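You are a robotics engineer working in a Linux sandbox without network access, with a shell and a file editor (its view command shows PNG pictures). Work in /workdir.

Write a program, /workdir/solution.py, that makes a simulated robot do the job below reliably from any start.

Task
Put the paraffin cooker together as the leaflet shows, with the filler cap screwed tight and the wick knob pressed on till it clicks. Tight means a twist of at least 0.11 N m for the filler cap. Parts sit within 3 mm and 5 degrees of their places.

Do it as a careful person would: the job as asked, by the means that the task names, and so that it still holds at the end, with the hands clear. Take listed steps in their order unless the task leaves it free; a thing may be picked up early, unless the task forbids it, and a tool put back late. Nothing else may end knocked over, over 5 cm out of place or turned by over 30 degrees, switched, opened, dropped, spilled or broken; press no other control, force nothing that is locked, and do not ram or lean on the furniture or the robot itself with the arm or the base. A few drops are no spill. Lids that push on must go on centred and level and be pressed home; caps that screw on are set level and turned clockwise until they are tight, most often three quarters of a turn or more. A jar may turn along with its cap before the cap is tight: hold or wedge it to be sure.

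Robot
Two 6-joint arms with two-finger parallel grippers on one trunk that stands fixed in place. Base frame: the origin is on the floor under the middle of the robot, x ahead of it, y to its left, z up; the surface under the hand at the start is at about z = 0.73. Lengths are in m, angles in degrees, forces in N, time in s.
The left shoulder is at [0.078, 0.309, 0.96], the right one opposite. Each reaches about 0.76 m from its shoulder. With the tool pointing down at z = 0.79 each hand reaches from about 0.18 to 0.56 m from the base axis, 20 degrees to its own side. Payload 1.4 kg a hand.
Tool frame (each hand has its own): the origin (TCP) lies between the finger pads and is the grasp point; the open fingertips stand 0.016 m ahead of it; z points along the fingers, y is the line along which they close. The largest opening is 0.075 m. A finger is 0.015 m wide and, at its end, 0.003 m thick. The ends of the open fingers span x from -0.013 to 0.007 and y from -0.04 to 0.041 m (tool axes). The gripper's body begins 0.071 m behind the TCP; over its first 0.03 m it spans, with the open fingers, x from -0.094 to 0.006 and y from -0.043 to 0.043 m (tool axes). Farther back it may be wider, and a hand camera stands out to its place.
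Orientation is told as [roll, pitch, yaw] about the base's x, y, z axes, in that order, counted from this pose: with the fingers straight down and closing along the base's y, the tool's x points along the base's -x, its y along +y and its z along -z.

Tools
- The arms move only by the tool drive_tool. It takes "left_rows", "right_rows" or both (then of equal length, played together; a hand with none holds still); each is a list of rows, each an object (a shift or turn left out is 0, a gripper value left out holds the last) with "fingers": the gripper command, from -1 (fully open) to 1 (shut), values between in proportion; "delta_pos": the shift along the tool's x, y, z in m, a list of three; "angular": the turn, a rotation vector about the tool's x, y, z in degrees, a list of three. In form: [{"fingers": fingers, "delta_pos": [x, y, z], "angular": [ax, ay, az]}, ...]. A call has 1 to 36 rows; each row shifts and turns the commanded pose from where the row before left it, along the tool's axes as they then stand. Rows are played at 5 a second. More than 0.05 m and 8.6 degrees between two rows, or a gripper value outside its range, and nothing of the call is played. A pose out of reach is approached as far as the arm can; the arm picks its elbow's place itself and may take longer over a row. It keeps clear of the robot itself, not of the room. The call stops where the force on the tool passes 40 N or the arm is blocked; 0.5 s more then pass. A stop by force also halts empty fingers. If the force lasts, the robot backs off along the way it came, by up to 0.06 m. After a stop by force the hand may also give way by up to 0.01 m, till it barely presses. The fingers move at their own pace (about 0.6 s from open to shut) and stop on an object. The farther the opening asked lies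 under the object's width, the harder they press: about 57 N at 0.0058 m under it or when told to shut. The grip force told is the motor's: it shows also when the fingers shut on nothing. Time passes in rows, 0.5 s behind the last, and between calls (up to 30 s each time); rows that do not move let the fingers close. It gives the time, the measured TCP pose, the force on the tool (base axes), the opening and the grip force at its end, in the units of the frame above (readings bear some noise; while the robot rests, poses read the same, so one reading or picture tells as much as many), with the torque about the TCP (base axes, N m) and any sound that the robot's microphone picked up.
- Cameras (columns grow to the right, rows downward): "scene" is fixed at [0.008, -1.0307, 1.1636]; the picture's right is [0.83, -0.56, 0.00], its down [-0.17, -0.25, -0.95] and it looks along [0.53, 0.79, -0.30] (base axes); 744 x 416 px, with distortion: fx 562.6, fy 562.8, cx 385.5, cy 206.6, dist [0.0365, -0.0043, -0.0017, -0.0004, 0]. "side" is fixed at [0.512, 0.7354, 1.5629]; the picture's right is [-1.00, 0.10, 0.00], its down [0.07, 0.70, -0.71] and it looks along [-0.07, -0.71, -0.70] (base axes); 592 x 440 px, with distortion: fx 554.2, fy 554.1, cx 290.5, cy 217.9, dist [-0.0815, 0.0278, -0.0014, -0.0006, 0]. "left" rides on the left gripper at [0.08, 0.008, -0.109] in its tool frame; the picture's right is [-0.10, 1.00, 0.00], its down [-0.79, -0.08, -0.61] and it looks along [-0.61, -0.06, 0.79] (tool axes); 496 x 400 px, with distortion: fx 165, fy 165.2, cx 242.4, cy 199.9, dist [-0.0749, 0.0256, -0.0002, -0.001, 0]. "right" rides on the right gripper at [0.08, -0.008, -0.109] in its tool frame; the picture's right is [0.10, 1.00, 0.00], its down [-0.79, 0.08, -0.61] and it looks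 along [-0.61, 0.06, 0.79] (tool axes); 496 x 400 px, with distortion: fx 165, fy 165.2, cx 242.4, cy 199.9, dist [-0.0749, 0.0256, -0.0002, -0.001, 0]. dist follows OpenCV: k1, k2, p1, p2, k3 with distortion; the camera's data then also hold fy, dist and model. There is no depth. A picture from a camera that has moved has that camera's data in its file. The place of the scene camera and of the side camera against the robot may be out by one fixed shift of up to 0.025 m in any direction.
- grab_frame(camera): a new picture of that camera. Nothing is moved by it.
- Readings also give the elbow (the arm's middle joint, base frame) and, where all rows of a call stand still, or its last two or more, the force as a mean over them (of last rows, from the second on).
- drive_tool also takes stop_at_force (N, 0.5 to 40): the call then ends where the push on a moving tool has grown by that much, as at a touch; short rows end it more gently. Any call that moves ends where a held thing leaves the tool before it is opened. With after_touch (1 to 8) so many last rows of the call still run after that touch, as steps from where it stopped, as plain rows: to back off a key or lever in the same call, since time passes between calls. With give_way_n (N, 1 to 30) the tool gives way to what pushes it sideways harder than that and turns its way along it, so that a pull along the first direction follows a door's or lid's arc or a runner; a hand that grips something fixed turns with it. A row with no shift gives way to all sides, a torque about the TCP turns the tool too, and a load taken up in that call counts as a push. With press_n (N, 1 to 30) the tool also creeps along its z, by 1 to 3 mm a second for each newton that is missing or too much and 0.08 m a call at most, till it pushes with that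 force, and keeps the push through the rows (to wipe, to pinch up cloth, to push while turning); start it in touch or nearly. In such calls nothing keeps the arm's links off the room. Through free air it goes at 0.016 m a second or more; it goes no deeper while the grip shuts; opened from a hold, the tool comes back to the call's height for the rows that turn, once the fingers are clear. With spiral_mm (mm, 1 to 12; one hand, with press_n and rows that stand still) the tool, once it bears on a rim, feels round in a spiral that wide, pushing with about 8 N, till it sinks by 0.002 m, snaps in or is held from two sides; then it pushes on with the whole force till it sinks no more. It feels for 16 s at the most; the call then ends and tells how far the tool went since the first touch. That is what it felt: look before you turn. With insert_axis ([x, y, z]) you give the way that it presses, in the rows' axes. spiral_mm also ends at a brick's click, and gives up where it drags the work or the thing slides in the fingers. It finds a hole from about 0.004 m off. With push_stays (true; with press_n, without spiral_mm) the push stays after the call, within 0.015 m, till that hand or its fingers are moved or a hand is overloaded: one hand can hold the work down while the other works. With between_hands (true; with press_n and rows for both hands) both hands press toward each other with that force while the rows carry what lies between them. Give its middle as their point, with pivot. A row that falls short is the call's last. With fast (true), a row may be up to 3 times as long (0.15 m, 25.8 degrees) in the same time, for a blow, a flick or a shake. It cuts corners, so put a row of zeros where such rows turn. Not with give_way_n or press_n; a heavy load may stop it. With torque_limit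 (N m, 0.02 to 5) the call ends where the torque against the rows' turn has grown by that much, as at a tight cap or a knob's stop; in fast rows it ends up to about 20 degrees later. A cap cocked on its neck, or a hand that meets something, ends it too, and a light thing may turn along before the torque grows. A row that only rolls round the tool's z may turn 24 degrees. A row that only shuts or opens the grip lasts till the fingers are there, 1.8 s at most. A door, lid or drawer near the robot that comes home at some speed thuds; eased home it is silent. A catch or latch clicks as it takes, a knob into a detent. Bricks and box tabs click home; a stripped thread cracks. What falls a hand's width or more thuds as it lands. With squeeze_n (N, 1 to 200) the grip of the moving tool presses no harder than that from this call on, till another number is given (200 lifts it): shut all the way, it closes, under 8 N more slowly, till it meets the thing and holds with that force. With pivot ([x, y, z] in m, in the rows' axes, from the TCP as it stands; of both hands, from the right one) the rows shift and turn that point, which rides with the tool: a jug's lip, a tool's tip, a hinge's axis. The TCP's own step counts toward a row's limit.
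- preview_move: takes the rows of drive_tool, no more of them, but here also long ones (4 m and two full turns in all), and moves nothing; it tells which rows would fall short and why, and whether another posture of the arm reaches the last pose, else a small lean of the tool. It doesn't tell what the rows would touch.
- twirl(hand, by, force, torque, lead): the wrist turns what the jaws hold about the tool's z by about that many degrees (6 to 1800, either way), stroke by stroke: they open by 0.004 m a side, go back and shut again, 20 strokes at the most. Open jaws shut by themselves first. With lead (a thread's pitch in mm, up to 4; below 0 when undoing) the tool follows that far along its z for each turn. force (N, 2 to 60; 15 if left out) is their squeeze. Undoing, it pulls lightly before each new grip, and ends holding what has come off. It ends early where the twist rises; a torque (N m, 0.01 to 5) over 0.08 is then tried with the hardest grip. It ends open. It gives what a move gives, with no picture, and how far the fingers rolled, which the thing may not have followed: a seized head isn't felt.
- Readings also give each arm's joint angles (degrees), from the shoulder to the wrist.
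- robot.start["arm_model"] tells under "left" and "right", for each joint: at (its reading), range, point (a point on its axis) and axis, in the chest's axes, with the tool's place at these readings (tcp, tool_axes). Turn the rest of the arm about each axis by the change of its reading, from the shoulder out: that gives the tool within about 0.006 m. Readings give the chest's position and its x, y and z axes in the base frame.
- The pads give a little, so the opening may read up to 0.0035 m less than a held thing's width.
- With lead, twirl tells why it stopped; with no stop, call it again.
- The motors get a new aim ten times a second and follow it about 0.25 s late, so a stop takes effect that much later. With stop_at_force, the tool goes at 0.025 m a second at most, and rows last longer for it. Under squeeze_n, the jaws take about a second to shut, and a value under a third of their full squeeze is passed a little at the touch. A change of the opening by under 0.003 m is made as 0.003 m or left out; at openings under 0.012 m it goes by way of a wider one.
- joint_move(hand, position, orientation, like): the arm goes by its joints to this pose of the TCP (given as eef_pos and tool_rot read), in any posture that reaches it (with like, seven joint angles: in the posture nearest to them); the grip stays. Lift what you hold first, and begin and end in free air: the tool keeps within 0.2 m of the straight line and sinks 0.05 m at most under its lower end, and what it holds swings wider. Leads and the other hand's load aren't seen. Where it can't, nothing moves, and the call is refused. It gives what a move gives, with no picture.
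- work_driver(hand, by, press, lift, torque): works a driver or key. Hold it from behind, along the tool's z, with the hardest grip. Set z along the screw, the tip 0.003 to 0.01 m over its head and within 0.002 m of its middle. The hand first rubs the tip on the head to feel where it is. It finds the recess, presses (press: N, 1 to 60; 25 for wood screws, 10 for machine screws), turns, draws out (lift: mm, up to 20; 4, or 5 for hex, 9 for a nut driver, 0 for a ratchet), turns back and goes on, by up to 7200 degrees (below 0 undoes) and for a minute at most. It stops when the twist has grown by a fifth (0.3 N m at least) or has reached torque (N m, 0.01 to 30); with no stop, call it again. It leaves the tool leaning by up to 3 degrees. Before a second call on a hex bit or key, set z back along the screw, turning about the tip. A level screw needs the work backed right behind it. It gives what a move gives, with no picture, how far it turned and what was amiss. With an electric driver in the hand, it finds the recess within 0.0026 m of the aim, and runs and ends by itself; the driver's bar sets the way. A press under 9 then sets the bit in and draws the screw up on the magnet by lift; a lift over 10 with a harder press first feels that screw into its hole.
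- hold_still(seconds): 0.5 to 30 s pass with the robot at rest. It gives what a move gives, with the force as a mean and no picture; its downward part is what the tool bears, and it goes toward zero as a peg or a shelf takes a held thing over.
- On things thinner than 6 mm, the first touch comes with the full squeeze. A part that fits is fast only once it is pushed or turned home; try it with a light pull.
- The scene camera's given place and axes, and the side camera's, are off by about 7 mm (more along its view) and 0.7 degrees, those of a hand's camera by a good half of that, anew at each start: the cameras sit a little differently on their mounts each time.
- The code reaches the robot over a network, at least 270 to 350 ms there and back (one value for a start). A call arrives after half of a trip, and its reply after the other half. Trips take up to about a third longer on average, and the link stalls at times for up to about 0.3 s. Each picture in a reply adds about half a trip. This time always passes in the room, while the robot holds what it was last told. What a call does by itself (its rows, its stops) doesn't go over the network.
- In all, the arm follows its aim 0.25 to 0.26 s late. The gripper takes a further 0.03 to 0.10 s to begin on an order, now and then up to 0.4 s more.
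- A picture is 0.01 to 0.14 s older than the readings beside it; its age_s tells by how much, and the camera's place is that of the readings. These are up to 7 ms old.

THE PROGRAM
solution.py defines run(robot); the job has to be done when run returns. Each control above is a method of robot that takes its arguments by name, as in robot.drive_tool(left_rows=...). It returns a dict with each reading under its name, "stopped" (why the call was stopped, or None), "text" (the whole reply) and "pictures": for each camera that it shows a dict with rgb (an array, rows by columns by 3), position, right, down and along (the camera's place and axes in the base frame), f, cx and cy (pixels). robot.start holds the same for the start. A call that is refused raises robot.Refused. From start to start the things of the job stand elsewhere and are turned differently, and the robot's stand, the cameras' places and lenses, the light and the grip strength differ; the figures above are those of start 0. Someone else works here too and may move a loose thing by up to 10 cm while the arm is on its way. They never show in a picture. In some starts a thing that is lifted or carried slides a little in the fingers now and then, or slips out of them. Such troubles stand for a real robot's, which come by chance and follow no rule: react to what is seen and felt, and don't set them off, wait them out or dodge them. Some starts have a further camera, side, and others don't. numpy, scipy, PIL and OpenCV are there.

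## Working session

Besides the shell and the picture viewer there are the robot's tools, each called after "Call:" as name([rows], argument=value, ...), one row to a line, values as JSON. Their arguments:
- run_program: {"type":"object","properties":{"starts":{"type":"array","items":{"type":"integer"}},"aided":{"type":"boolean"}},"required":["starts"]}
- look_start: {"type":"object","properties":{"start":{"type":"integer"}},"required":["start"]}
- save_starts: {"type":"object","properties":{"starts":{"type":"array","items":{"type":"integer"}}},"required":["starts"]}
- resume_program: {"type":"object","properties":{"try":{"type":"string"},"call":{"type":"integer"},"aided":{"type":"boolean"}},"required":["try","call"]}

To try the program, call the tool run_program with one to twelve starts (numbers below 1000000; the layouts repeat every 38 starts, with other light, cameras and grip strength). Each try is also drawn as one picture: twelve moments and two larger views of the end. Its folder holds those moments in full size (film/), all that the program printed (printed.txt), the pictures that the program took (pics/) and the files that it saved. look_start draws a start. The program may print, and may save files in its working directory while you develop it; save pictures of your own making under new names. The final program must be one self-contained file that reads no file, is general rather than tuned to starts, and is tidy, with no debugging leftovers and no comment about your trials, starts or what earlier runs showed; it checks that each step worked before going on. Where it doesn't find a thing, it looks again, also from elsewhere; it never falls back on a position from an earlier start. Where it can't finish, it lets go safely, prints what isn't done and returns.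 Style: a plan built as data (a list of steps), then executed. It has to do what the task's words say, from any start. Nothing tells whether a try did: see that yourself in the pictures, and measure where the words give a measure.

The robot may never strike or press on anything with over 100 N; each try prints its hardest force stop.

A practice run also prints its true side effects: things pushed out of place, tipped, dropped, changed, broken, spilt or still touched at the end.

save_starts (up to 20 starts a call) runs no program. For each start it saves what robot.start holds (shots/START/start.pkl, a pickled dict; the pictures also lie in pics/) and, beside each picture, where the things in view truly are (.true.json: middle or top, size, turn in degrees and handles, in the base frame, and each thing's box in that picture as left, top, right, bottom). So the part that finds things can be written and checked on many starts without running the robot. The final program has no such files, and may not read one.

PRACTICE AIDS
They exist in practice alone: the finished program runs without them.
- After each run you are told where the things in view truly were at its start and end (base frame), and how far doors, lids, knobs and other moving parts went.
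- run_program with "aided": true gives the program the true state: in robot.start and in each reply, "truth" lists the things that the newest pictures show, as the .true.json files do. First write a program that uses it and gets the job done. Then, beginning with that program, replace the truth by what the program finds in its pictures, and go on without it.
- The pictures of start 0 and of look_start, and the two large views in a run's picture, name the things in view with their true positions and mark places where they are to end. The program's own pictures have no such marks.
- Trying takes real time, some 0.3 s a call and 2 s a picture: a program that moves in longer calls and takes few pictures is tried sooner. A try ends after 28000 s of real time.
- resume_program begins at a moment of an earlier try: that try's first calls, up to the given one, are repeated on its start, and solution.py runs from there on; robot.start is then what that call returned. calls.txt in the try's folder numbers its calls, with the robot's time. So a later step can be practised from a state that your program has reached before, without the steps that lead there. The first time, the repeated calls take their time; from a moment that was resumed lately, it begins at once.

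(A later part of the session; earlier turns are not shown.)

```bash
    def __init__(self, robot):
        super().__init__(robot, [Thing(step.name, step.kind) for step in PLAN if step.kind])
        self.setbacks = collections.Counter()
        self.clicked = False

    def carry_out(self, step):
        part = next(part for part in self.parts if part.name == step.name)
        action = {'put in': self.put_in, 'click': self.click, 'screw': self.screw}[step.action]
        for attempt in range(1, ATTEMPTS + 1):
            try:
                self.find_lost()
                return action(part, step)
            except Trouble as trouble:
                if attempt == ATTEMPTS:
                    raise
                print(f'{step.action} {step.name}: {trouble}; trying again')
                if not isinstance(trouble, Moved):
                    self.free_hands()

    def free_hands(self):
        """Sets down what is held and takes the fingers off what they touch."""
        for hand in self.hands:
            if hand.held is None:
                self.back_off(hand)
        for hand in self.hands:
            for seat in self.free_seats(hand.held, hand.held.place)[:30] if hand.held else ():
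                try:
                    self.set_down(hand, seat)
                except Trouble:
                    pass
                if hand.held is None:
                    break

    def back_off(self, hand):
        room = self.room(hand)
        if room.clearance(hand.balls(hand.joints, hand.load)) < 0.008:
            hand.slide(hand.reading)
            hand.jaws(min(hand.opening + 0.012, WIDEST))
            hand.glide(shifted(hand.tool, 0.03 * UP), step=0.006)

    # ----- the actions

    def put_in(self, part, step):
        seats = [Seat(self.tank, at, *step.heights) for at in step.places]
        seat = max((seat for seat in seats if not self.is_taken(seat, part)),
                   key=lambda seat: np.linalg.norm(seat.frame(0)[:3, 3] - self.hands[0].base))
        if not isinstance(part.parent, Hand):
            ways = self.ways(part, seat)
            if not ways:
                self.bring_nearer(part, seat)
                ways = self.ways(part, seat)
            if not ways:
                raise Trouble(f'no hand can bring the {part.name} to its place')
            way = min(ways, key=lambda way: way.cost + 1.5 * self.setbacks[part, way.hand, way.lean])
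            self.setbacks[part, way.hand, way.lean] += 1
            self.take(part, way)
        hand = part.parent
        self.set_down(hand, seat)
        self.clicked |= part.kind is KNOB and 'snap' in hand.heard
        self.look(hand, self.tank)

    def click(self, knob, _):
        """Presses the knob down with shut fingers till it is heard to click."""
        if self.clicked:
            return

        def pose(height, angles):
            return fingertips_on(knob.place + (knob.kind.height + height) * UP, *angles)

        options = []
        for hand in self.hands:
            room = self.room(hand, knob, parked=True)
            options += [(hand.strain(room, rising(pose(0, angles), 0.02), hand_balls(0)) + 2 * angles[1] ** 2
                         + 0.5 * (self.room(hand).clearance(hand.balls(hand.joints, hand.load)) > 0.03), hand, angles)
                        for angles in itertools.product(YAWS, LEANS)]
        cost, hand, angles = min(options, key=lambda option: option[0])
        if not np.isfinite(cost):
            raise Trouble('no hand reaches the knob')
        self.park(self.other(hand))
        self.go(hand, pose(0.015, angles))
        self.look(hand, self.tank)
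        hand.jaws(0.0)
        hand.heard = ''
        hand.glide(pose(0.005, angles))
        hand.touch_down(pose(-0.006, angles), 8)
        while 'snap' not in hand.heard and hand.lag[2] < 0.018 and hand.command[2, 3] > pose(-0.025, angles)[2, 3]:
            if not hand.slide(shifted(hand.command, -0.003 * UP), 0.002):
                break
        self.clicked = 'snap' in hand.heard
        hand.glide(shifted(hand.tool, 0.015 * UP), step=0.005)
        self.tracker.loosen(self.tank, spread_of(0.7, 0, 0, 0.5))
        if not self.clicked:
            raise Trouble('the knob did not click')

    def on_tank(self, grip, at, yaw, lean):
        return grip.tool(apply(self.tank.world, np.r_[at, 0] * MM), yaw, lean)

    def screw_plan(self, cap):
        """A hand, socket, heading and lean that hold the tank, and the other hand's lean and stroke."""
        yaws, best = np.arange(-180, 180, 10) * DEG, (np.inf,)
        for holder in self.hands:
            turner, room = self.other(holder), self.room(holder, parked=True)
            holds = []
            for at in sorted(SOCKETS, key=lambda at: np.linalg.norm(np.subtract(at, NECK)))[2:]:
                for lean in LEANS[4::2]:
                    holds.append(min((holder.strain(room, rising(self.on_tank(SOCKET_GRIP, at, yaw, lean), 0.03),
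                                                    hand_balls(SOCKET_GRIP.opening), 3), at, yaw, lean) for yaw in YAWS))
            for strain, *hold in (hold for hold in holds if np.isfinite(hold[0])):
                room = self.room(turner, cap)
                room.other = holder.balls(holder.posture(self.on_tank(SOCKET_GRIP, *hold))[0], hand_balls(0.019))
                for lean in LEANS[:6]:
                    free = [np.isfinite(turner.strain(room, rising(self.on_tank(CAP_GRIP, NECK, yaw, lean), 0.025),
                                                      hand_balls(CAP_GRIP.opening), 3)) for yaw in yaws]
                    runs = [list(run) for good, run in itertools.groupby(range(len(yaws)), free.__getitem__) if good]
                    stroke = yaws[max(runs, key=len, default=[0])]
                    if len(stroke) > 3:
                        cost = 0.3 * strain + 20 / min(len(stroke) - 1, 14) + lean
                        cut = max(len(stroke) - 13, 0) // 2
                        best = min(best, (cost, holder, hold, lean, stroke[cut:len(stroke) - cut][::-1]),
                                   key=lambda plan: plan[0])
        if not np.isfinite(best[0]):
            raise Trouble('the hands cannot hold the tank and turn the cap at once')
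        return best[1:]

    def screw(self, cap, _):
        """One hand holds the tank by a socket while the other turns the cap, stroke by stroke."""
        holder, hold, lean, stroke = self.screw_plan(cap)
        turner = self.other(holder)
        self.park(turner)
        self.close_round(holder, SOCKET_GRIP, lambda: self.on_tank(SOCKET_GRIP, *hold))
        self.tracker.loosen(self.tank, spread_of(1, 0, 0, 1))
        self.close_round(turner, CAP_GRIP, lambda: self.on_tank(CAP_GRIP, NECK, stroke[0], lean))
        yaws = np.linspace(stroke[0], stroke[-1], 2 * len(stroke) - 1)
        for _ in range(int(1100 * DEG / (stroke[0] - stroke[-1])) + 1):
            tight = self.twist_cap(turner, [self.on_tank(CAP_GRIP, NECK, yaw, lean) for yaw in yaws])
            turner.slide(turner.reading)
            turner.jaws(CAP_GRIP.opening)
            if tight:
                break
            turner.play([turner.reading_for(self.on_tank(CAP_GRIP, NECK, yaw, lean))
                         for yaw in yaws[::-1] if yaw > heading(turner.tool @ frame(R=DOWN)) - 5 * DEG])
            turner.rest()
            self.tracker.loosen(self.tank, spread_of(0.7, 0, 0, 0.5))
            self.look(turner, self.tank)
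            turner.glide(self.on_tank(CAP_GRIP, NECK, yaws[0], lean))
            turner.jaws(0.0)
        turner.glide(shifted(turner.tool, 0.025 * UP), step=0.006)
        self.park(turner)
        holder.jaws(SOCKET_GRIP.opening)
        holder.glide(shifted(holder.tool, 0.03 * UP), step=0.006)
        self.tracker.loosen(self.tank, spread_of(1.5, 0, 0, 1))
        if not tight:
            raise Trouble('the cap does not get tight')
        cap.pose = frame(np.r_[NECK, 70] * MM)

    def close_round(self, hand, grip, pose):
        """Grips something on the tank."""
        hand.jaws(grip.opening)
        self.go(hand, shifted(pose(), 0.025 * UP))
        self.look(hand, self.tank)
        hand.glide(shifted(pose(), 0.025 * UP))
        if not hand.lower(pose()):
            raise Trouble(f'the {hand.name} fingers met something on the tank')
        hand.jaws(0.0)
        if not grip.holds(hand.opening):
            raise Trouble(f'the {hand.name} fingers missed their hold on the tank')

    @staticmethod
    def twist_cap(hand, poses):
        """Turns the gripped cap along the poses, pressing lightly; tells whether it got tight."""
        sinking = np.linspace(0.0015, 0.0015 + 0.00006 * len(poses), len(poses))
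        done = hand.play([hand.reading_for(shifted(T, -down * UP)) for T, down in zip(poses, sinking)],
                         torque_limit=TIGHT)
        return not done and hand.moment[2] > 0.7 * TIGHT


def run(robot):
    job, left = Job(robot), list(PLAN)
    try:
        job.take_stock()
        while left:
            job.carry_out(left[0])
            left.pop(0)
    except (Trouble, robot.Refused) as trouble:
        print(f'Stopped: {trouble}. Not done: ' + ', '.join(f'{step.action} {step.name}' for step in left))
    try:
        job.free_hands()
        for hand in job.hands:
            job.park(hand)
    except (Trouble, robot.Refused) as trouble:
        print(f'The hands could not be taken clear: {trouble}.')
E
python3 - <<'E'
p='/workdir/src/geom.py';s=open(p).read()
s=s.replace("import cv2\n","import collections\nimport itertools\n\nimport cv2\n");open(p,'w').write(s)
p='/workdir/src/parts.py';s=open(p).read()
s=s.replace("RACK_HOLES, RACK_FLOOR =","IN_SOCKET = (80, 75, 49.5)\nRACK_HOLES, RACK_FLOOR =");open(p,'w').write(s)
p='/workdir/src/motion.py';s=open(p).read()
s=s.replace("def clearance(self, balls):","def clearance(self, balls, table=True):")
s=s.replace('''        gaps = np.minimum(gaps.min(0), balls[:, 2] - TABLE + np.minimum(0.35 * balls[:, 3] + 0.002, 0.006))
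''','''        gaps = gaps.min(0)
        if table:
            gaps = np.minimum(gaps, balls[:, 2] - TABLE + 0.006)
''')
s=s.replace('''    def sweep(''','''    def lower(self, T):
        """Glides down to T with care; a stop that only the joints' friction caused is gone past."""
        for _ in range(3):
            before = self.reading[2, 3]
            if self.glide(T, stop_at_force=12):
                return self.lag[2] < 0.0025
            if self.reading[2, 3] > before - 0.001:
                break
        return False

    def touch_down(self, T, force=10):
        """Goes toward T till the tool or its load bears on something."""
        goal = self.reading_for(T)
        for _ in range(3):
            before = self.reading[2, 3]
            if self.slide(goal, 0.003, stop_at_force=force) or self.reading[2, 3] > before - 0.001:
                break
            if self.reading[2, 3] < goal[2, 3] + 0.0075:
                break

    def feel_round(self):
        self.play([self.command] * 4, press_n=9, spiral_mm=4, insert_axis=(-self.tool[2, :3]).tolist())

    def sweep(''')
open(p,'w').write(s)
E
cat > build.sh <<'E'
#!/bin/bash
# build.sh [dev tails...]
cd /workdir/src; M="geom.py shape.py view.py hand.py parts.py arm.py track.py motion.py find.py scene.py work.py job.py"
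for f in "$@"; do M="$M $f.py"; done
cat $M > ../solution.py; python3 -m py_compile ../solution.py
E
./build.sh; wc solution.py
cat > fake.py <<'E'
"""Offline planning over the layouts."""
import pickle,time
exec(''.join(open(f'/workdir/src/{f}.py').read() for f in 'geom shape view hand parts arm track motion find scene work job'.split()))
np.set_printoptions(precision=2,suppress=True,linewidth=200)
LAY=pickle.load(open('/workdir/v/layouts.pkl','rb'))
class Fake:
    Refused=Exception
    def __init__(s,start): s.start=pickle.load(open(f'/workdir/shots/{start}/start.pkl','rb'))
def setup(start,shift=(0,0)):
    job=Job(Fake(start));T=LAY[start];legs=sorted({tuple(t['centre']) for t in T if t['name']=='cooker leg'});P={p.name:p for p in job.parts}
    sp=spread_of(.6,.1,.05,.5)
    for t in T:
        th=job.tank if t['name']=='cooker tank' else P.get(t['name'])
        if th: job.tracker.put(th,None,on_table(*t['centre'][:2],(t['yaw']+90)*DEG),sp)
    rx,ry=np.mean(legs,0)[0],legs[0][1]
    job.tracker.put(job.rack,None,on_table(rx,ry),sp)
    for leg,at in zip(job.legs,RACK_HOLES): job.tracker.put(leg,job.rack,frame(np.r_[at,6]*MM),sp)
    for o,at in zip(job.others,[(rx-.004,ry+.115),(rx+.222,job.tank.place[1]),(rx+.24,ry+.385)]): job.tracker.put(o,None,on_table(*at),sp)
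    job.table=ConvexHull([t.place[:2] for t in (job.tank,*job.parts)]).equations
    for h,d in zip(job.hands,shift): h.errors[6]=d;h.command=h.reading=h.chain(h.rest_joints)[0]
    return job,P
if __name__=='__main__':
    import sys
    for s in map(int,sys.argv[1:]):
        job,P=setup(s);t=time.time();o=[]
        for step in PLAN:
            part=P[step.name]
            if step.action=='screw':
                try: h,hold,lean,st=job.screw_plan(part);o.append(f'[{h.name[0]}{hold[2]/DEG:.0f} {lean/DEG:.0f}:{len(st)*10-10}]')
                except Trouble: o.append('[--]')
            if step.action!='put in': continue
            seats=[Seat(job.tank,at,*step.heights) for at in step.places]
            seat=max((x for x in seats if not job.is_taken(x,part)),key=lambda x:np.linalg.norm(x.frame(0)[:3,3]-job.hands[0].base))
            W=job.ways(part,seat)
            o.append(f'{W[0].hand.name[0]}{W[0].lean/DEG:.0f}/{W[0].cost:.1f}' if W else '--')
            job.tracker.put(part,job.tank,frame(seat.at+seat.floor*UP),spread_of(1,1,1,1))
        print(f'{s:2d}',' '.join(f'{x:7s}' for x in o),round(time.time()-t),flush=True)
E
export OMP_NUM_THREADS=1 OPENBLAS_NUM_THREADS=1; python3 fake.py $(seq 0 18) > v/o1.txt 2>&1 & python3 fake.py $(seq 19 37) > v/o2.txt 2>&1; wait; cat v/o1.txt v/o2.txt
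```

```text
 1942 11278 91284 solution.py
 0 l35/2.7 l28/2.9 r35/2.9 [r48 35:120] r35/5.4 r28/1.7 r28/2.0 r35/3.2 r35/3.3 l54/4.6 l48/3.2 l42/3.0 l42/2.4 l48/3.8 r35/3.2 10
 1 r28/2.5 l35/4.8 l28/3.0 [r48 35:130] r35/5.5 r28/1.7 r28/1.9 r28/3.2 r20/3.2 l54/4.2 l42/3.0 l42/2.9 l35/2.2 l42/3.7 r28/2.8 8
 2 l10/2.5 l20/2.5 l28/3.4 [r62 0:120] r35/5.5 r20/1.9 r28/1.9 r28/3.0 r20/3.3 l35/2.2 l28/2.4 l28/2.5 l28/2.0 l28/3.1 r20/2.8 10
 3 l28/2.7 r28/2.5 l35/2.8 [r48 35:130] r35/5.3 r20/1.6 r28/1.8 r28/3.1 r54/5.4 l62/5.0 l48/3.1 l48/3.1 l42/2.4 l42/3.7 r28/2.8 8
 4 r20/2.4 r35/4.2 r20/2.4 [r48 20:130] l62/9.5 r10/1.8 r10/1.6 r20/2.8 r10/3.1 r35/2.7 r42/2.8 l42/2.7 l35/2.1 r28/3.1 r20/2.5 11
 5 r20/2.6 --      r35/2.9 [r48 42:120] r35/5.3 r20/1.6 r28/2.0 r28/3.0 r20/3.4 r54/4.0 l54/3.3 l54/3.3 l42/2.4 r42/3.6 r28/2.8 8
 6 l20/2.2 l10/2.8 l10/4.2 [r62 10:130] r48/7.4 r0/1.6  r0/2.3  r20/2.7 r20/3.0 l35/2.8 l28/2.4 l28/2.3 l28/1.8 l28/3.1 r20/2.5 10
 7 l20/2.3 l42/5.6 l10/2.6 [r62 0:120] l28/5.4 r42/2.3 r28/1.9 r35/3.2 r28/3.4 l42/2.4 l35/2.6 l35/2.6 l35/2.1 l28/3.2 r28/2.9 14
 8 l20/2.5 l35/2.7 l10/5.6 [r62 0:120] l28/5.6 r20/1.7 r20/1.9 r28/3.1 r28/3.2 l42/2.5 l35/2.7 l35/2.5 l35/2.1 l28/3.3 r20/2.9 11
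 9 l20/2.5 l20/2.5 l20/2.6 [r62 10:120] r35/5.4 r28/1.8 r35/2.1 r35/3.3 r28/3.7 l42/2.6 l35/2.7 l35/2.6 l35/2.1 l28/3.3 r28/3.0 10
10 l28/2.6 --      r28/2.6 [r48 20:130] r35/5.3 r20/1.9 r20/2.0 r28/3.0 r20/3.2 l48/3.4 l42/2.9 l42/2.8 l35/2.2 l35/3.5 r20/2.8 10
11 l28/2.7 r28/2.5 r28/2.9 [r48 35:130] r35/5.2 r10/1.6 r20/2.2 r28/3.1 r20/3.2 r48/3.6 l48/3.1 l48/2.9 l35/2.2 r35/3.4 r20/2.6 10
12 r10/2.6 l28/3.6 r42/4.5 [r48 10:120] r35/6.4 r20/1.5 r20/1.6 r20/2.8 r10/3.2 r42/3.2 l42/3.0 l35/2.6 l28/2.0 r28/3.2 r20/2.6 11
13 r28/2.6 r35/2.6 l35/3.1 [r48 42:110] r28/5.3 r20/1.7 r28/1.9 r28/3.2 r28/3.2 r62/4.5 l54/3.5 l54/3.3 l42/2.6 r48/3.9 r28/2.8 6
14 l28/2.5 --      l28/2.9 [r48 20:130] l35/5.7 r42/2.2 r28/1.9 r54/4.0 r28/3.2 l54/3.7 l42/2.9 l42/3.0 l42/2.4 l42/3.6 r28/2.9 7
15 l35/3.0 r35/2.8 --      [r48 42:100] r35/5.3 r28/1.7 r28/1.9 r35/3.2 r28/3.3 r62/4.4 l54/3.5 l54/3.5 l48/2.6 r42/3.7 r28/2.9 6
16 l48/3.5 r48/3.2 r35/2.8 [r48 42:80] r28/5.5 r28/1.7 r28/2.1 r35/3.3 r35/3.3 r62/4.3 l62/3.9 l54/3.5 l48/2.7 r42/3.7 r28/2.9 6
17 l20/2.4 l20/2.6 --      [r62 10:130] l35/5.5 r20/1.7 r28/2.0 r35/3.3 r28/3.4 l48/3.0 l42/2.7 l35/2.7 l35/2.1 l35/3.5 r28/2.9 9
18 l48/3.5 r20/2.3 l35/3.0 [r48 42:130] r35/5.4 r0/1.6  r20/1.6 r20/2.9 r20/3.0 r42/2.9 r48/3.0 l48/3.0 l35/2.3 r35/3.4 r20/2.6 8
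19 r28/2.6 l35/3.7 l35/3.0 [r48 35:120] r35/5.5 r20/1.6 r20/1.9 r28/3.0 r28/3.1 r54/4.1 l54/3.4 l48/3.1 l42/2.4 r35/3.5 r28/2.8 10
20 r35/3.0 r20/2.3 l28/2.9 [r48 35:130] r28/5.4 r20/1.8 r20/1.8 r28/3.0 r28/3.1 r54/4.0 l48/3.1 l48/3.0 l35/2.3 r35/3.5 r20/2.7 11
21 l35/3.2 r28/2.5 r42/3.1 [r48 42:110] r28/5.4 r28/1.8 r35/2.1 r42/3.4 r28/3.4 r70/5.6 l54/3.5 l54/3.4 l42/2.5 r42/3.9 r28/2.9 8
22 l42/3.3 l20/2.5 --      [r62 0:120] r35/5.4 l28/1.7 r28/2.2 r35/3.2 r35/3.6 l42/2.4 l35/2.6 l35/2.6 l35/2.1 l28/3.3 r28/3.0 11
23 r35/3.3 r42/3.1 r48/3.4 [l62 42:60] r35/5.4 r35/1.8 r35/2.3 r35/3.4 r35/3.4 r70/4.5 l54/3.4 l48/3.0 l42/2.3 l48/3.8 r28/2.9 9
24 l28/2.5 l42/4.0 l28/2.6 [r62 10:130] l28/5.7 r28/1.7 r28/2.1 r35/3.3 r28/3.4 l48/3.0 l42/2.8 l35/2.7 l35/2.1 l35/3.4 r28/2.9 9
25 l48/4.0 r28/2.5 r20/2.5 [r48 20:120] r20/5.4 r20/1.5 r20/1.7 r28/3.1 r20/3.1 r48/3.6 l42/2.9 l42/2.8 l35/2.1 r28/3.3 r20/2.6 10
26 r42/3.0 l48/4.5 r20/2.6 [r35 42:100] r28/5.5 r35/1.9 r20/1.7 r20/2.9 r20/3.2 r48/3.4 r54/3.3 l54/3.5 l42/2.5 r28/3.3 r28/2.8 7
27 r28/2.5 l42/2.9 l35/3.5 [l62 10:130] r42/5.6 r28/1.9 r42/2.2 r35/3.4 r42/3.6 l42/3.0 l42/2.9 l35/2.6 l35/2.2 l35/3.4 r35/3.2 10
28 l10/3.9 l20/2.6 l28/2.7 [r48 10:120] r35/5.4 r20/1.8 r28/2.0 r35/3.2 r28/3.2 l48/3.0 l42/2.7 l35/2.7 l35/2.1 l35/3.4 r28/2.9 13
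29 r10/2.6 r20/2.3 l48/3.2 [r48 10:130] r35/5.4 r10/1.5 r20/1.7 r20/2.9 r10/3.2 l48/3.1 l35/2.7 l35/2.6 l28/2.0 l35/3.4 r20/2.7 11
30 l35/3.4 l20/2.6 l10/2.7 [r62 0:120] l35/5.4 r20/1.5 r20/1.8 r28/3.0 r20/3.1 l42/2.5 l35/2.5 l35/2.6 l28/2.0 l28/3.2 r20/2.7 10
31 r20/2.4 l42/5.5 r35/2.9 [r35 42:110] r35/5.3 r35/2.0 r20/2.0 r48/3.8 r20/3.2 r54/3.9 l48/3.1 l48/3.1 l35/2.3 r35/3.6 r20/2.7 7
32 l20/2.4 r20/2.5 l20/2.5 [r62 0:120] r35/5.4 r10/1.9 r20/1.9 r28/3.0 r20/3.3 l42/2.5 l35/2.6 l35/2.5 l28/2.0 l28/3.2 r20/2.7 10
33 l0/3.3  r28/2.6 l35/3.4 [r62 0:120] r35/5.2 r20/1.5 r20/2.2 r28/2.9 r20/3.5 l42/2.5 l35/2.6 l35/2.5 l28/2.0 l28/3.3 r20/2.7 10
34 l0/2.7  r54/8.8 l10/2.5 [l62 10:110] r28/5.4 l28/1.8 r0/2.9  r20/2.8 r10/3.2 l28/1.8 l20/2.0 l20/2.2 l28/1.8 l20/3.1 r20/2.6 10
35 l20/2.5 l20/2.8 r28/2.6 [r62 10:120] r35/5.3 r20/1.6 r28/1.8 r28/3.2 r28/3.1 l48/3.3 l42/2.8 l42/2.8 l35/2.2 l35/3.5 r20/2.8 9
36 l28/2.5 l10/2.8 l0/3.0  [r48 10:130] r28/5.8 r10/1.6 r10/2.2 r20/2.8 r10/3.4 l35/2.3 l28/2.4 l28/2.4 l28/1.8 l28/3.1 r20/2.7 10
37 r28/2.6 l48/8.6 r20/2.5 [r35 20:130] r28/5.2 r0/2.8  r10/1.6 r28/3.0 r10/3.0 r35/2.7 r42/2.8 l42/2.8 l35/2.1 r28/3.1 r20/2.5 6
```

```bash
cd /workdir; ls; ls src; wc -l src/*.py; cat build.sh; cat src/devlog.py
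```

```text
__pycache__
ba.py
build.sh
dev.py
dev2.py
fake.py
fd.py
mont.py
pics
rect.py
runs
shots
show.py
solution.py
src
src_old
start0
t1.py
t10.py
t11.py
t12.py
t13.py
t14.py
t15.py
t16.py
t17.py
t18.py
t19.py
t2.py
t20.py
t3.py
t4.py
t5.py
t6.py
t7.py
t8.py
t9.py
tools_layout.py
v
arm.py
devlog.py
find.py
geom.py
hand.py
job.py
kin0.py
motion.py
parts.py
scene.py
shape.py
t_cal.py
t_ctl.py
track.py
view.py
work.py
x1.py
x2.py
   110 src/arm.py
    45 src/devlog.py
   102 src/find.py
    89 src/geom.py
    48 src/hand.py
   222 src/job.py
    75 src/kin0.py
   255 src/motion.py
   125 src/parts.py
   242 src/scene.py
   108 src/shape.py
    28 src/t_cal.py
    28 src/t_ctl.py
   297 src/track.py
    79 src/view.py
   265 src/work.py
    92 src/x1.py
    26 src/x2.py
  2236 total
#!/bin/bash
# build.sh [dev tails...]
cd /workdir/src; M="geom.py shape.py view.py hand.py parts.py arm.py track.py motion.py find.py scene.py work.py job.py"
for f in "$@"; do M="$M $f.py"; done
cat $M > ../solution.py; python3 -m py_compile ../solution.py
import pickle, time, sys, traceback
np.set_printoptions(precision=1, suppress=True, linewidth=200)
OUT = open('out.txt', 'w', buffering=1); SHOTS = []; CALLS = [0]; STATE = {}
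def log(*a): print(f'[{CALLS[0]}]', *a, file=OUT)
def _wrap(cls, name, after=None, before=None):
    f = getattr(cls, name)
    def g(self, *a, **k):
        if before: before(self, *a, **k)
        r = f(self, *a, **k)
        if after: after(self, r, *a, **k)
        return r
    setattr(cls, name, g)
class Counted:
    def __init__(s, r): s._r = r; s.start = r.start; s.Refused = r.Refused; s.last = r.start
    def __getattr__(s, n):
        f = getattr(s._r, n)
        def g(*a, **k):
            CALLS[0] += 1; r = f(*a, **k); s.last = r
            if 'time' in r: STATE['t'] = r['time']
            if 'truth' in r: STATE['truth'] = r['truth']
            odd = [l for l in r['text'].split('\n') if not (l.startswith(('left_', 'right_', 'chest', 'time')) or 'joints allow' in l)]
            if odd and n != 'grab_frame': log('   SAYS', ' | '.join(odd)[:400])
            return r
        return g
def _shot(self, shot, hand):
    SHOTS.append(dict(n=CALLS[0], hand=hand.name, shot=shot, fits=[])); STATE['job'] = self
    STATE['snap'] = SHOTS[-1]
def snapshot(job):
    if SHOTS and 'shot' in SHOTS[-1]:
        e = SHOTS[-1]; sh = e.pop('shot'); p = sh.picture
        e.update(rgb=p.rgb.astype('u1'), focal=p.focal, centre=p.centre, dist=p.dist, told=p.told, cam=sh.camera, reading=sh.reading, opening=sh.arm.opening, eye=sh.arm.eye,
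                 things={t.name: t.world for t in job.tracker.known()}, errors=sh.arm.errors.copy())
        if e['fits']: log('   look', e['n'], e['hand'], ' '.join(e['fits']))
_wrap(Assembly, 'shoot', after=_shot, before=lambda s, h: snapshot(s))
_wrap(Hand, 'play', before=lambda s, *a, **k: 'job' in STATE and snapshot(STATE['job']))
def _meas(self, fit, shot, thing, slack=None):
    if SHOTS and fit.count >= 10:
        SHOTS[-1]['fits'].append(f"{thing.name.split()[0][:5] if 'tube' in thing.name else thing.name.split()[-1][:5]}{'~' if slack is not None else ''}:{fit.count}/{fit.quality:.2f}/{fit.surprise:.1f}")
_wrap(Tracker, 'measure', after=_meas)
def rel(job, part, at=None):
    T = inverse(job.tank.world) @ part.world
    return f"{(T[:3,3]-(0 if at is None else at))/MM} tilt {T[:2,2]/DEG}"
def dump():
    if 'job' in STATE: snapshot(STATE['job'])
    pickle.dump(SHOTS, open('shots.pkl', 'wb'))
```

```bash
cd /workdir; cat src/geom.py src/shape.py src/view.py src/hand.py
```

```text
"""Assembles a paraffin cooker with two arms, steering by the hand cameras."""
import collections
import itertools

import cv2
import numpy as np
from scipy.spatial import ConvexHull
from scipy.spatial.distance import cdist

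# --------------------------------------------------------------------------- geometry

DEG = np.pi / 180
MM = 1e-3
TABLE = 0.73
UP = np.array([0.0, 0.0, 1.0])


def rot_x(a):
    c, s = np.cos(a), np.sin(a)
    return np.array([[1, 0, 0], [0, c, -s], [0, s, c]])


def rot_y(a):
    c, s = np.cos(a), np.sin(a)
    return np.array([[c, 0, s], [0, 1, 0], [-s, 0, c]])


def rot_z(a):
    c, s = np.cos(a), np.sin(a)
    return np.array([[c, -s, 0], [s, c, 0], [0, 0, 1]])


def rot_of(vector):
    return cv2.Rodrigues(np.array(vector, float))[0]


def vector_of(R):
    v = np.array([R[2, 1] - R[1, 2], R[0, 2] - R[2, 0], R[1, 0] - R[0, 1]]) / 2
    s, c = np.linalg.norm(v), (np.trace(R) - 1) / 2
    if s < 1e-6:
        return v if c > 0 else cv2.Rodrigues(np.array(R, float))[0].ravel()
    return v / s * np.arctan2(s, c)


def frame(p=(0, 0, 0), R=None):
    T = np.eye(4)
    T[:3, 3] = p
    if R is not None:
        T[:3, :3] = R
    return T


def inverse(T):
    return frame(-T[:3, :3].T @ T[:3, 3], T[:3, :3].T)


def apply(T, points):
    return np.asarray(points, float) @ T[:3, :3].T + T[:3, 3]


def nudge(x):
    """The frame for a shift x[:3] and a turn x[3:]."""
    return frame(x[:3], rot_of(x[3:]))


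def shifted(T, by):
    return frame(T[:3, 3] + by, T[:3, :3])


def unit(v):
    return v / (np.linalg.norm(v, axis=-1, keepdims=True) + 1e-12)


def wrap(a, period=2 * np.pi):
    return (a + period / 2) % period - period / 2


def angle_between(a, b):
    return np.arctan2(np.linalg.norm(np.cross(a, b)), np.dot(a, b))


def heading(T):
    return np.arctan2(T[1, 0], T[0, 0])


def turned(T, by):
    return T @ frame(R=rot_z(by))


# --------------------------------------------------------------------------- shapes

# Colour directions along which a material stands out from what lies behind it.
ANY, GREEN, RED, DARK, LIGHT, BRASS = range(6)
TINTS = np.array([[0, 0, 0], [-1.0, 0.9, 0.1], [0.7, -1.0, 0.0], [-0.58, -0.58, -0.58],
                  [0.58, 0.58, 0.58], [0.6, 0.3, -1.0]])


class Lathe:
    """A solid of revolution about an upright axis through `at`.

    The profile (r, z in mm) runs from the bottom outward, up and back in. `marks` has a letter
    for each corner: 's' is an edge where it is on the outline, 'c' is one wherever it is seen,
    '.' is none. A capital makes the outline of the face that follows an edge too, as does '|'.
    """

    def __init__(self, profile, marks, tint=ANY, at=(0, 0)):
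        self.rz = np.array(profile, float) * MM
        self.marks, self.tint = marks, tint
        self.at = np.array([at[0], at[1], 0.0]) * MM
        step = np.diff(self.rz, axis=0)
        self.normals = unit(np.c_[step[:, 1], -step[:, 0]])

    def edges(self, eye, spacing):
        """Points, tangents, outward directions and tints of the edges for an eye."""
        e, out = eye - self.at, []
        far, bearing = np.hypot(e[0], e[1]), np.arctan2(e[1], e[0])
        last = len(self.normals) - 1
        for i, ((r, z), mark) in enumerate(zip(self.rz, self.marks)):
            n0, n1 = self.normals[max(i - 1, 0)], self.normals[min(i, last)]
            if mark in 'sScC':
                count = int(np.clip(2 * np.pi * r / spacing, 14, 110))
                a = (np.arange(count) + 0.5) * 2 * np.pi / count
                radial = np.c_[np.cos(a), np.sin(a), 0 * a]
                dr, dz = radial @ e - r, e[2] - z
                outline = (n0[0] * dr + n0[1] * dz > 0) != (n1[0] * dr + n1[1] * dz > 0)
                keep = outline | (mark in 'cC')
                n = unit(n0 + n1)
                out.append(np.c_[self.at + radial * r + UP * z, -np.sin(a), np.cos(a), 0 * a,
                                 radial * n[0] + UP * n[1], outline * self.tint][keep])
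            if mark in 'SC|' and i <= last and abs(n1[0]) > 0.2:
                cosine = (r - n1[1] * (e[2] - z) / n1[0]) / max(far, 1e-9)
                if abs(cosine) < 0.98:
                    r1, z1 = self.rz[i + 1]
                    count = int(np.clip(np.hypot(r1 - r, z1 - z) / spacing, 2, 30))
                    t = ((np.arange(count) + 0.5) / count)[:, None]
                    for a in (bearing + np.arccos(cosine), bearing - np.arccos(cosine)):
                        radial = np.array([np.cos(a), np.sin(a), 0])
                        start, run = self.at + radial * r + UP * z, radial * (r1 - r) + UP * (z1 - z)
                        rest = np.r_[unit(run), radial * n1[0] + UP * n1[1], self.tint]
                        out.append(np.c_[start + t * run, np.tile(rest, (count, 1))])
        return out

    def first_hit(self, start, run):
        """For each ray start + t * run, the least t > 0 at which it meets the solid."""
        p = start - self.at
        (r0, z0), (dr, dz) = self.rz[:-1].T, np.diff(self.rz, axis=0).T
        dz = np.where(np.abs(dz) < 2e-5, 2e-5, dz)
        k0, k1 = dz * r0 + dr * (p[:, 2:] - z0), dr * run[:, 2:]
        a = dz ** 2 * (run[:, :2] ** 2).sum(1)[:, None] - k1 ** 2
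        b = dz ** 2 * (p[:, :2] * run[:, :2]).sum(1)[:, None] - k0 * k1
        c = dz ** 2 * (p[:, :2] ** 2).sum(1)[:, None] - k0 ** 2
        best = np.full(len(p), np.inf)
        with np.errstate(invalid='ignore', divide='ignore'):
            root = np.sqrt(b * b - a * c)
            for t in ((-b - root) / a, (-b + root) / a):
                s = (p[:, 2:] + t * run[:, 2:] - z0) / dz
                best = np.minimum(best, np.where((t > 0) & (s >= 0) & (s <= 1), t, np.inf).min(1))
        return best


class Block:
    """A convex solid, given by its corners in mm; `lines` are pairs of corners that show as edges."""

    def __init__(self, corners, lines=(), tint=ANY):
        self.corners = np.array(corners, float) * MM
        self.planes = np.unique(ConvexHull(self.corners).equations.round(7), axis=0)
        self.lines, self.tint = lines, tint

    def edges(self, eye, spacing):
        out = []
        for i, j in self.lines:
            a, b = self.corners[i], self.corners[j]
            faces = self.planes[np.abs(self.planes @ np.r_[(a + b) / 2, 1]) < 1e-5]
            facing = faces @ np.r_[eye, 1] > 0
            if facing.any() and not facing.all():
                count = int(np.clip(np.linalg.norm(b - a) / spacing, 2, 30))
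                t = ((np.arange(count) + 0.5) / count)[:, None]
                rest = np.r_[unit(b - a), unit(faces[:, :3].sum(0)), self.tint]
                out.append(np.c_[a + t * (b - a), np.tile(rest, (count, 1))])
        return out

    def first_hit(self, start, run, grow=0.0):
        height = start @ self.planes[:, :3].T + self.planes[:, 3] - grow
        slope = run @ self.planes[:, :3].T
        t = -height / np.where(np.abs(slope) < 1e-12, 1e-12, slope)
        enter = np.maximum(np.where(slope < 0, t, -np.inf).max(1), 0)
        leave = np.where(slope >= 0, t, np.inf).min(1)
        return np.where(enter < leave, enter, np.inf)


def box(low, high, turn=0.0, tint=ANY, shows=True):
    corners = np.array([(x, y, z) for x in (low[0], high[0]) for y in (low[1], high[1])
                        for z in (low[2], high[2])], float)
    lines = [(i, i | bit) for i in range(8) for bit in (1, 2, 4) if not i & bit]
    return Block(corners @ rot_z(turn).T, lines if shows else (), tint)


# --------------------------------------------------------------------------- pictures

def sample(image, uv):
    flat = uv.reshape(-1, 2).astype(np.float32)
    count = len(flat)
    flat = np.r_[flat, np.zeros((-count % 512 or 512, 2), np.float32)].reshape(-1, 512, 2)
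    values = cv2.remap(image, flat, None, cv2.INTER_LINEAR, borderMode=cv2.BORDER_REPLICATE)
    return values.reshape(-1, image.shape[2])[:count].reshape(uv.shape[:-1] + image.shape[2:])


class Picture:
    """One camera picture with its lens; points are given in the camera's frame."""

    def __init__(self, data):
        self.rgb = np.asarray(data['rgb'], np.float32)
        self.smooth = cv2.GaussianBlur(self.rgb, (0, 0), 0.6)
        self.focal = np.array([data['f'], data.get('fy', data['f'])], float)
        self.centre = np.array([data['cx'], data['cy']], float)
        self.dist = np.array(data.get('dist', [0] * 5), float)
        u, _, vt = np.linalg.svd(np.array([data['right'], data['down'], data['along']], float).T)
        self.told = frame(data['position'], u @ vt)

    def project(self, X):
        z = np.maximum(X[..., 2], 1e-3)
        x, y = X[..., 0] / z, X[..., 1] / z
        k1, k2, p1, p2, k3 = self.dist
        r = x * x + y * y
        q = np.minimum(r, 4.5)
        k = 1 + q * (k1 + q * (k2 + q * k3))
        return np.stack([x * k + 2 * p1 * x * y + p2 * (r + 2 * x * x),
                         y * k + p1 * (r + 2 * y * y) + 2 * p2 * x * y], -1) * self.focal + self.centre

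    def inside(self, uv, margin=4):
        rows, columns = self.rgb.shape[:2]
        return ((uv >= margin) & (uv < [columns - 1 - margin, rows - 1 - margin])).all(-1)

    def sample(self, uv):
        return sample(self.smooth, uv)

    def across(self, X, tangent, outward):
        """Picture places of edge points and the edges' outward normals there."""
        uv = self.project(X)
        t = unit(self.project(X + 1e-4 * tangent) - uv)
        n = np.stack([t[..., 1], -t[..., 0]], -1)
        side = ((self.project(X + 1e-4 * outward) - uv) * n).sum(-1, keepdims=True)
        return uv, np.where(side < 0, -n, n)

    def contrast(self, uv, normal, tint, offsets):
        """How strong an edge of the right colour is at each offset along the normals."""
        steps = np.r_[offsets[0] - 0.5, offsets, offsets[-1] + 0.5]
        places = uv[:, None] + normal[:, None] * steps[:, None]
        along = 0.8 * np.c_[-normal[:, 1], normal[:, 0]][:, None]
        values = (self.sample(places + along) + self.sample(places - along)) / 2
        return edge_strength(values[:, :-2] - values[:, 2:], tint[:, None])


def edge_strength(step, tint):
    """The part of a colour step (inside less outside) that speaks for an edge of this tint."""
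    return np.where(tint == ANY, np.linalg.norm(step, axis=-1), (step * TINTS[tint]).sum(-1) * 1.5)


def hidden(solids, points, eye):
    """Which points the solids hide from the eye; all in the solids' frame."""
    run = eye - points
    out = np.zeros(len(points), bool)
    for solid in solids:
        out |= solid.first_hit(points, run) < 1
    return out


def edge_points(solids, eye, spacing):
    """The edge points of a shape that the shape itself leaves in view."""
    rows = [r for solid in solids for r in solid.edges(eye, spacing)]
    if not rows:
        return np.zeros((0, 10))
    E = np.concatenate(rows)
    return E[~hidden(solids, E[:, :3] + 0.4 * MM * E[:, 6:9], eye)]


# --------------------------------------------------------------------------- the hand's shape

WIDEST = 0.075
# Cuts through a finger, in mm in the tool frame: z, least x, thickness.
FINGER = np.array([(16, -11, 3), (0, -24, 6), (-20, -37, 11), (-40, -57, 19), (-59, -92, 25), (-71, -92, 25)])
FINGER_FRONT = 7
PINCH = np.array([-1.0, 0.0, 6.0]) * MM


def hand_blocks(opening):
    """Convex pieces of the gripper in the tool frame, for telling what it hides."""
    blocks = [box((-94, -45, -101), (8, 45, -60), shows=False),
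              box((-80, -31, -230), (-13, 31, -101), shows=False)]
    for side in (-1, 1):
        for pair in zip(FINGER, FINGER[1:]):
            blocks.append(Block([(x, side * (opening / MM / 2 + y), z) for z, back, thick in pair
                                 for x in (back, FINGER_FRONT) for y in (0, thick)]))
    return blocks


def hand_balls(opening):
    """Balls (x, y, z, radius) that fill the fingers, the gripper's body, the wrist and the camera."""
    balls = []
    for z in (14.5, 11, 7, 2, -4, -11, -19, -28, -38, -50, -62):
        back, thick = (np.interp(-z, -FINGER[:, 0], FINGER[:, k]) for k in (1, 2))
        r = thick / 2
        for x in np.linspace(back + r, FINGER_FRONT - r, int(np.clip((FINGER_FRONT - back) / thick, 2, 4))):
            balls += [(x, side * (opening / MM / 2 + r), z, r) for side in (-1, 1)]
    balls += [(x, y, z, 15) for x in (-81, -56, -31, -6) for y in (-32, 0, 32) for z in (-74, -89)]
    balls += [(-46, 0, z, 37) for z in (-120, -150, -180, -210)]
    balls += [(x, 0, -122, 10) for x in (10, 30, 50)] + [(87, y, -118, 17) for y in (-8, 8)]
    return np.array(balls, float) * MM


def finger_edges():
    """Points on the outline of the open fingers, as the hand's camera sees it."""
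    heights = np.array([16.4, 8, 0, -10, -20, -30, -40])
    inner = np.c_[[-10.5, -18.3, -24.1, -30.2, -36.4, -42.6], np.full(6, 39.1), heights[:6]]
    outer = np.c_[[5.7, 5.7, 6.1, 5.9, 6.7, 6.4, 6.9], [40.8, 42.3, 43.5, 45.2, 48.3, 53.1, 56.5], heights]
    rows = []
    for side in (-1, 1):
        for line, outward in ((inner * [1, side, 1], -side), (outer * [1, side, 1], side)):
            for a, b in zip(line, line[1:]):
                rows += [np.r_[(a + t * (b - a)) * MM, unit(b - a), 0, outward, 0, DARK] for t in (0.25, 0.75)]
        rows.append(np.r_[np.array([5.7, 40 * side, 16.4]) * MM, 0, 1, 0, 0, 0, 1, DARK])
    return np.array(rows)
```

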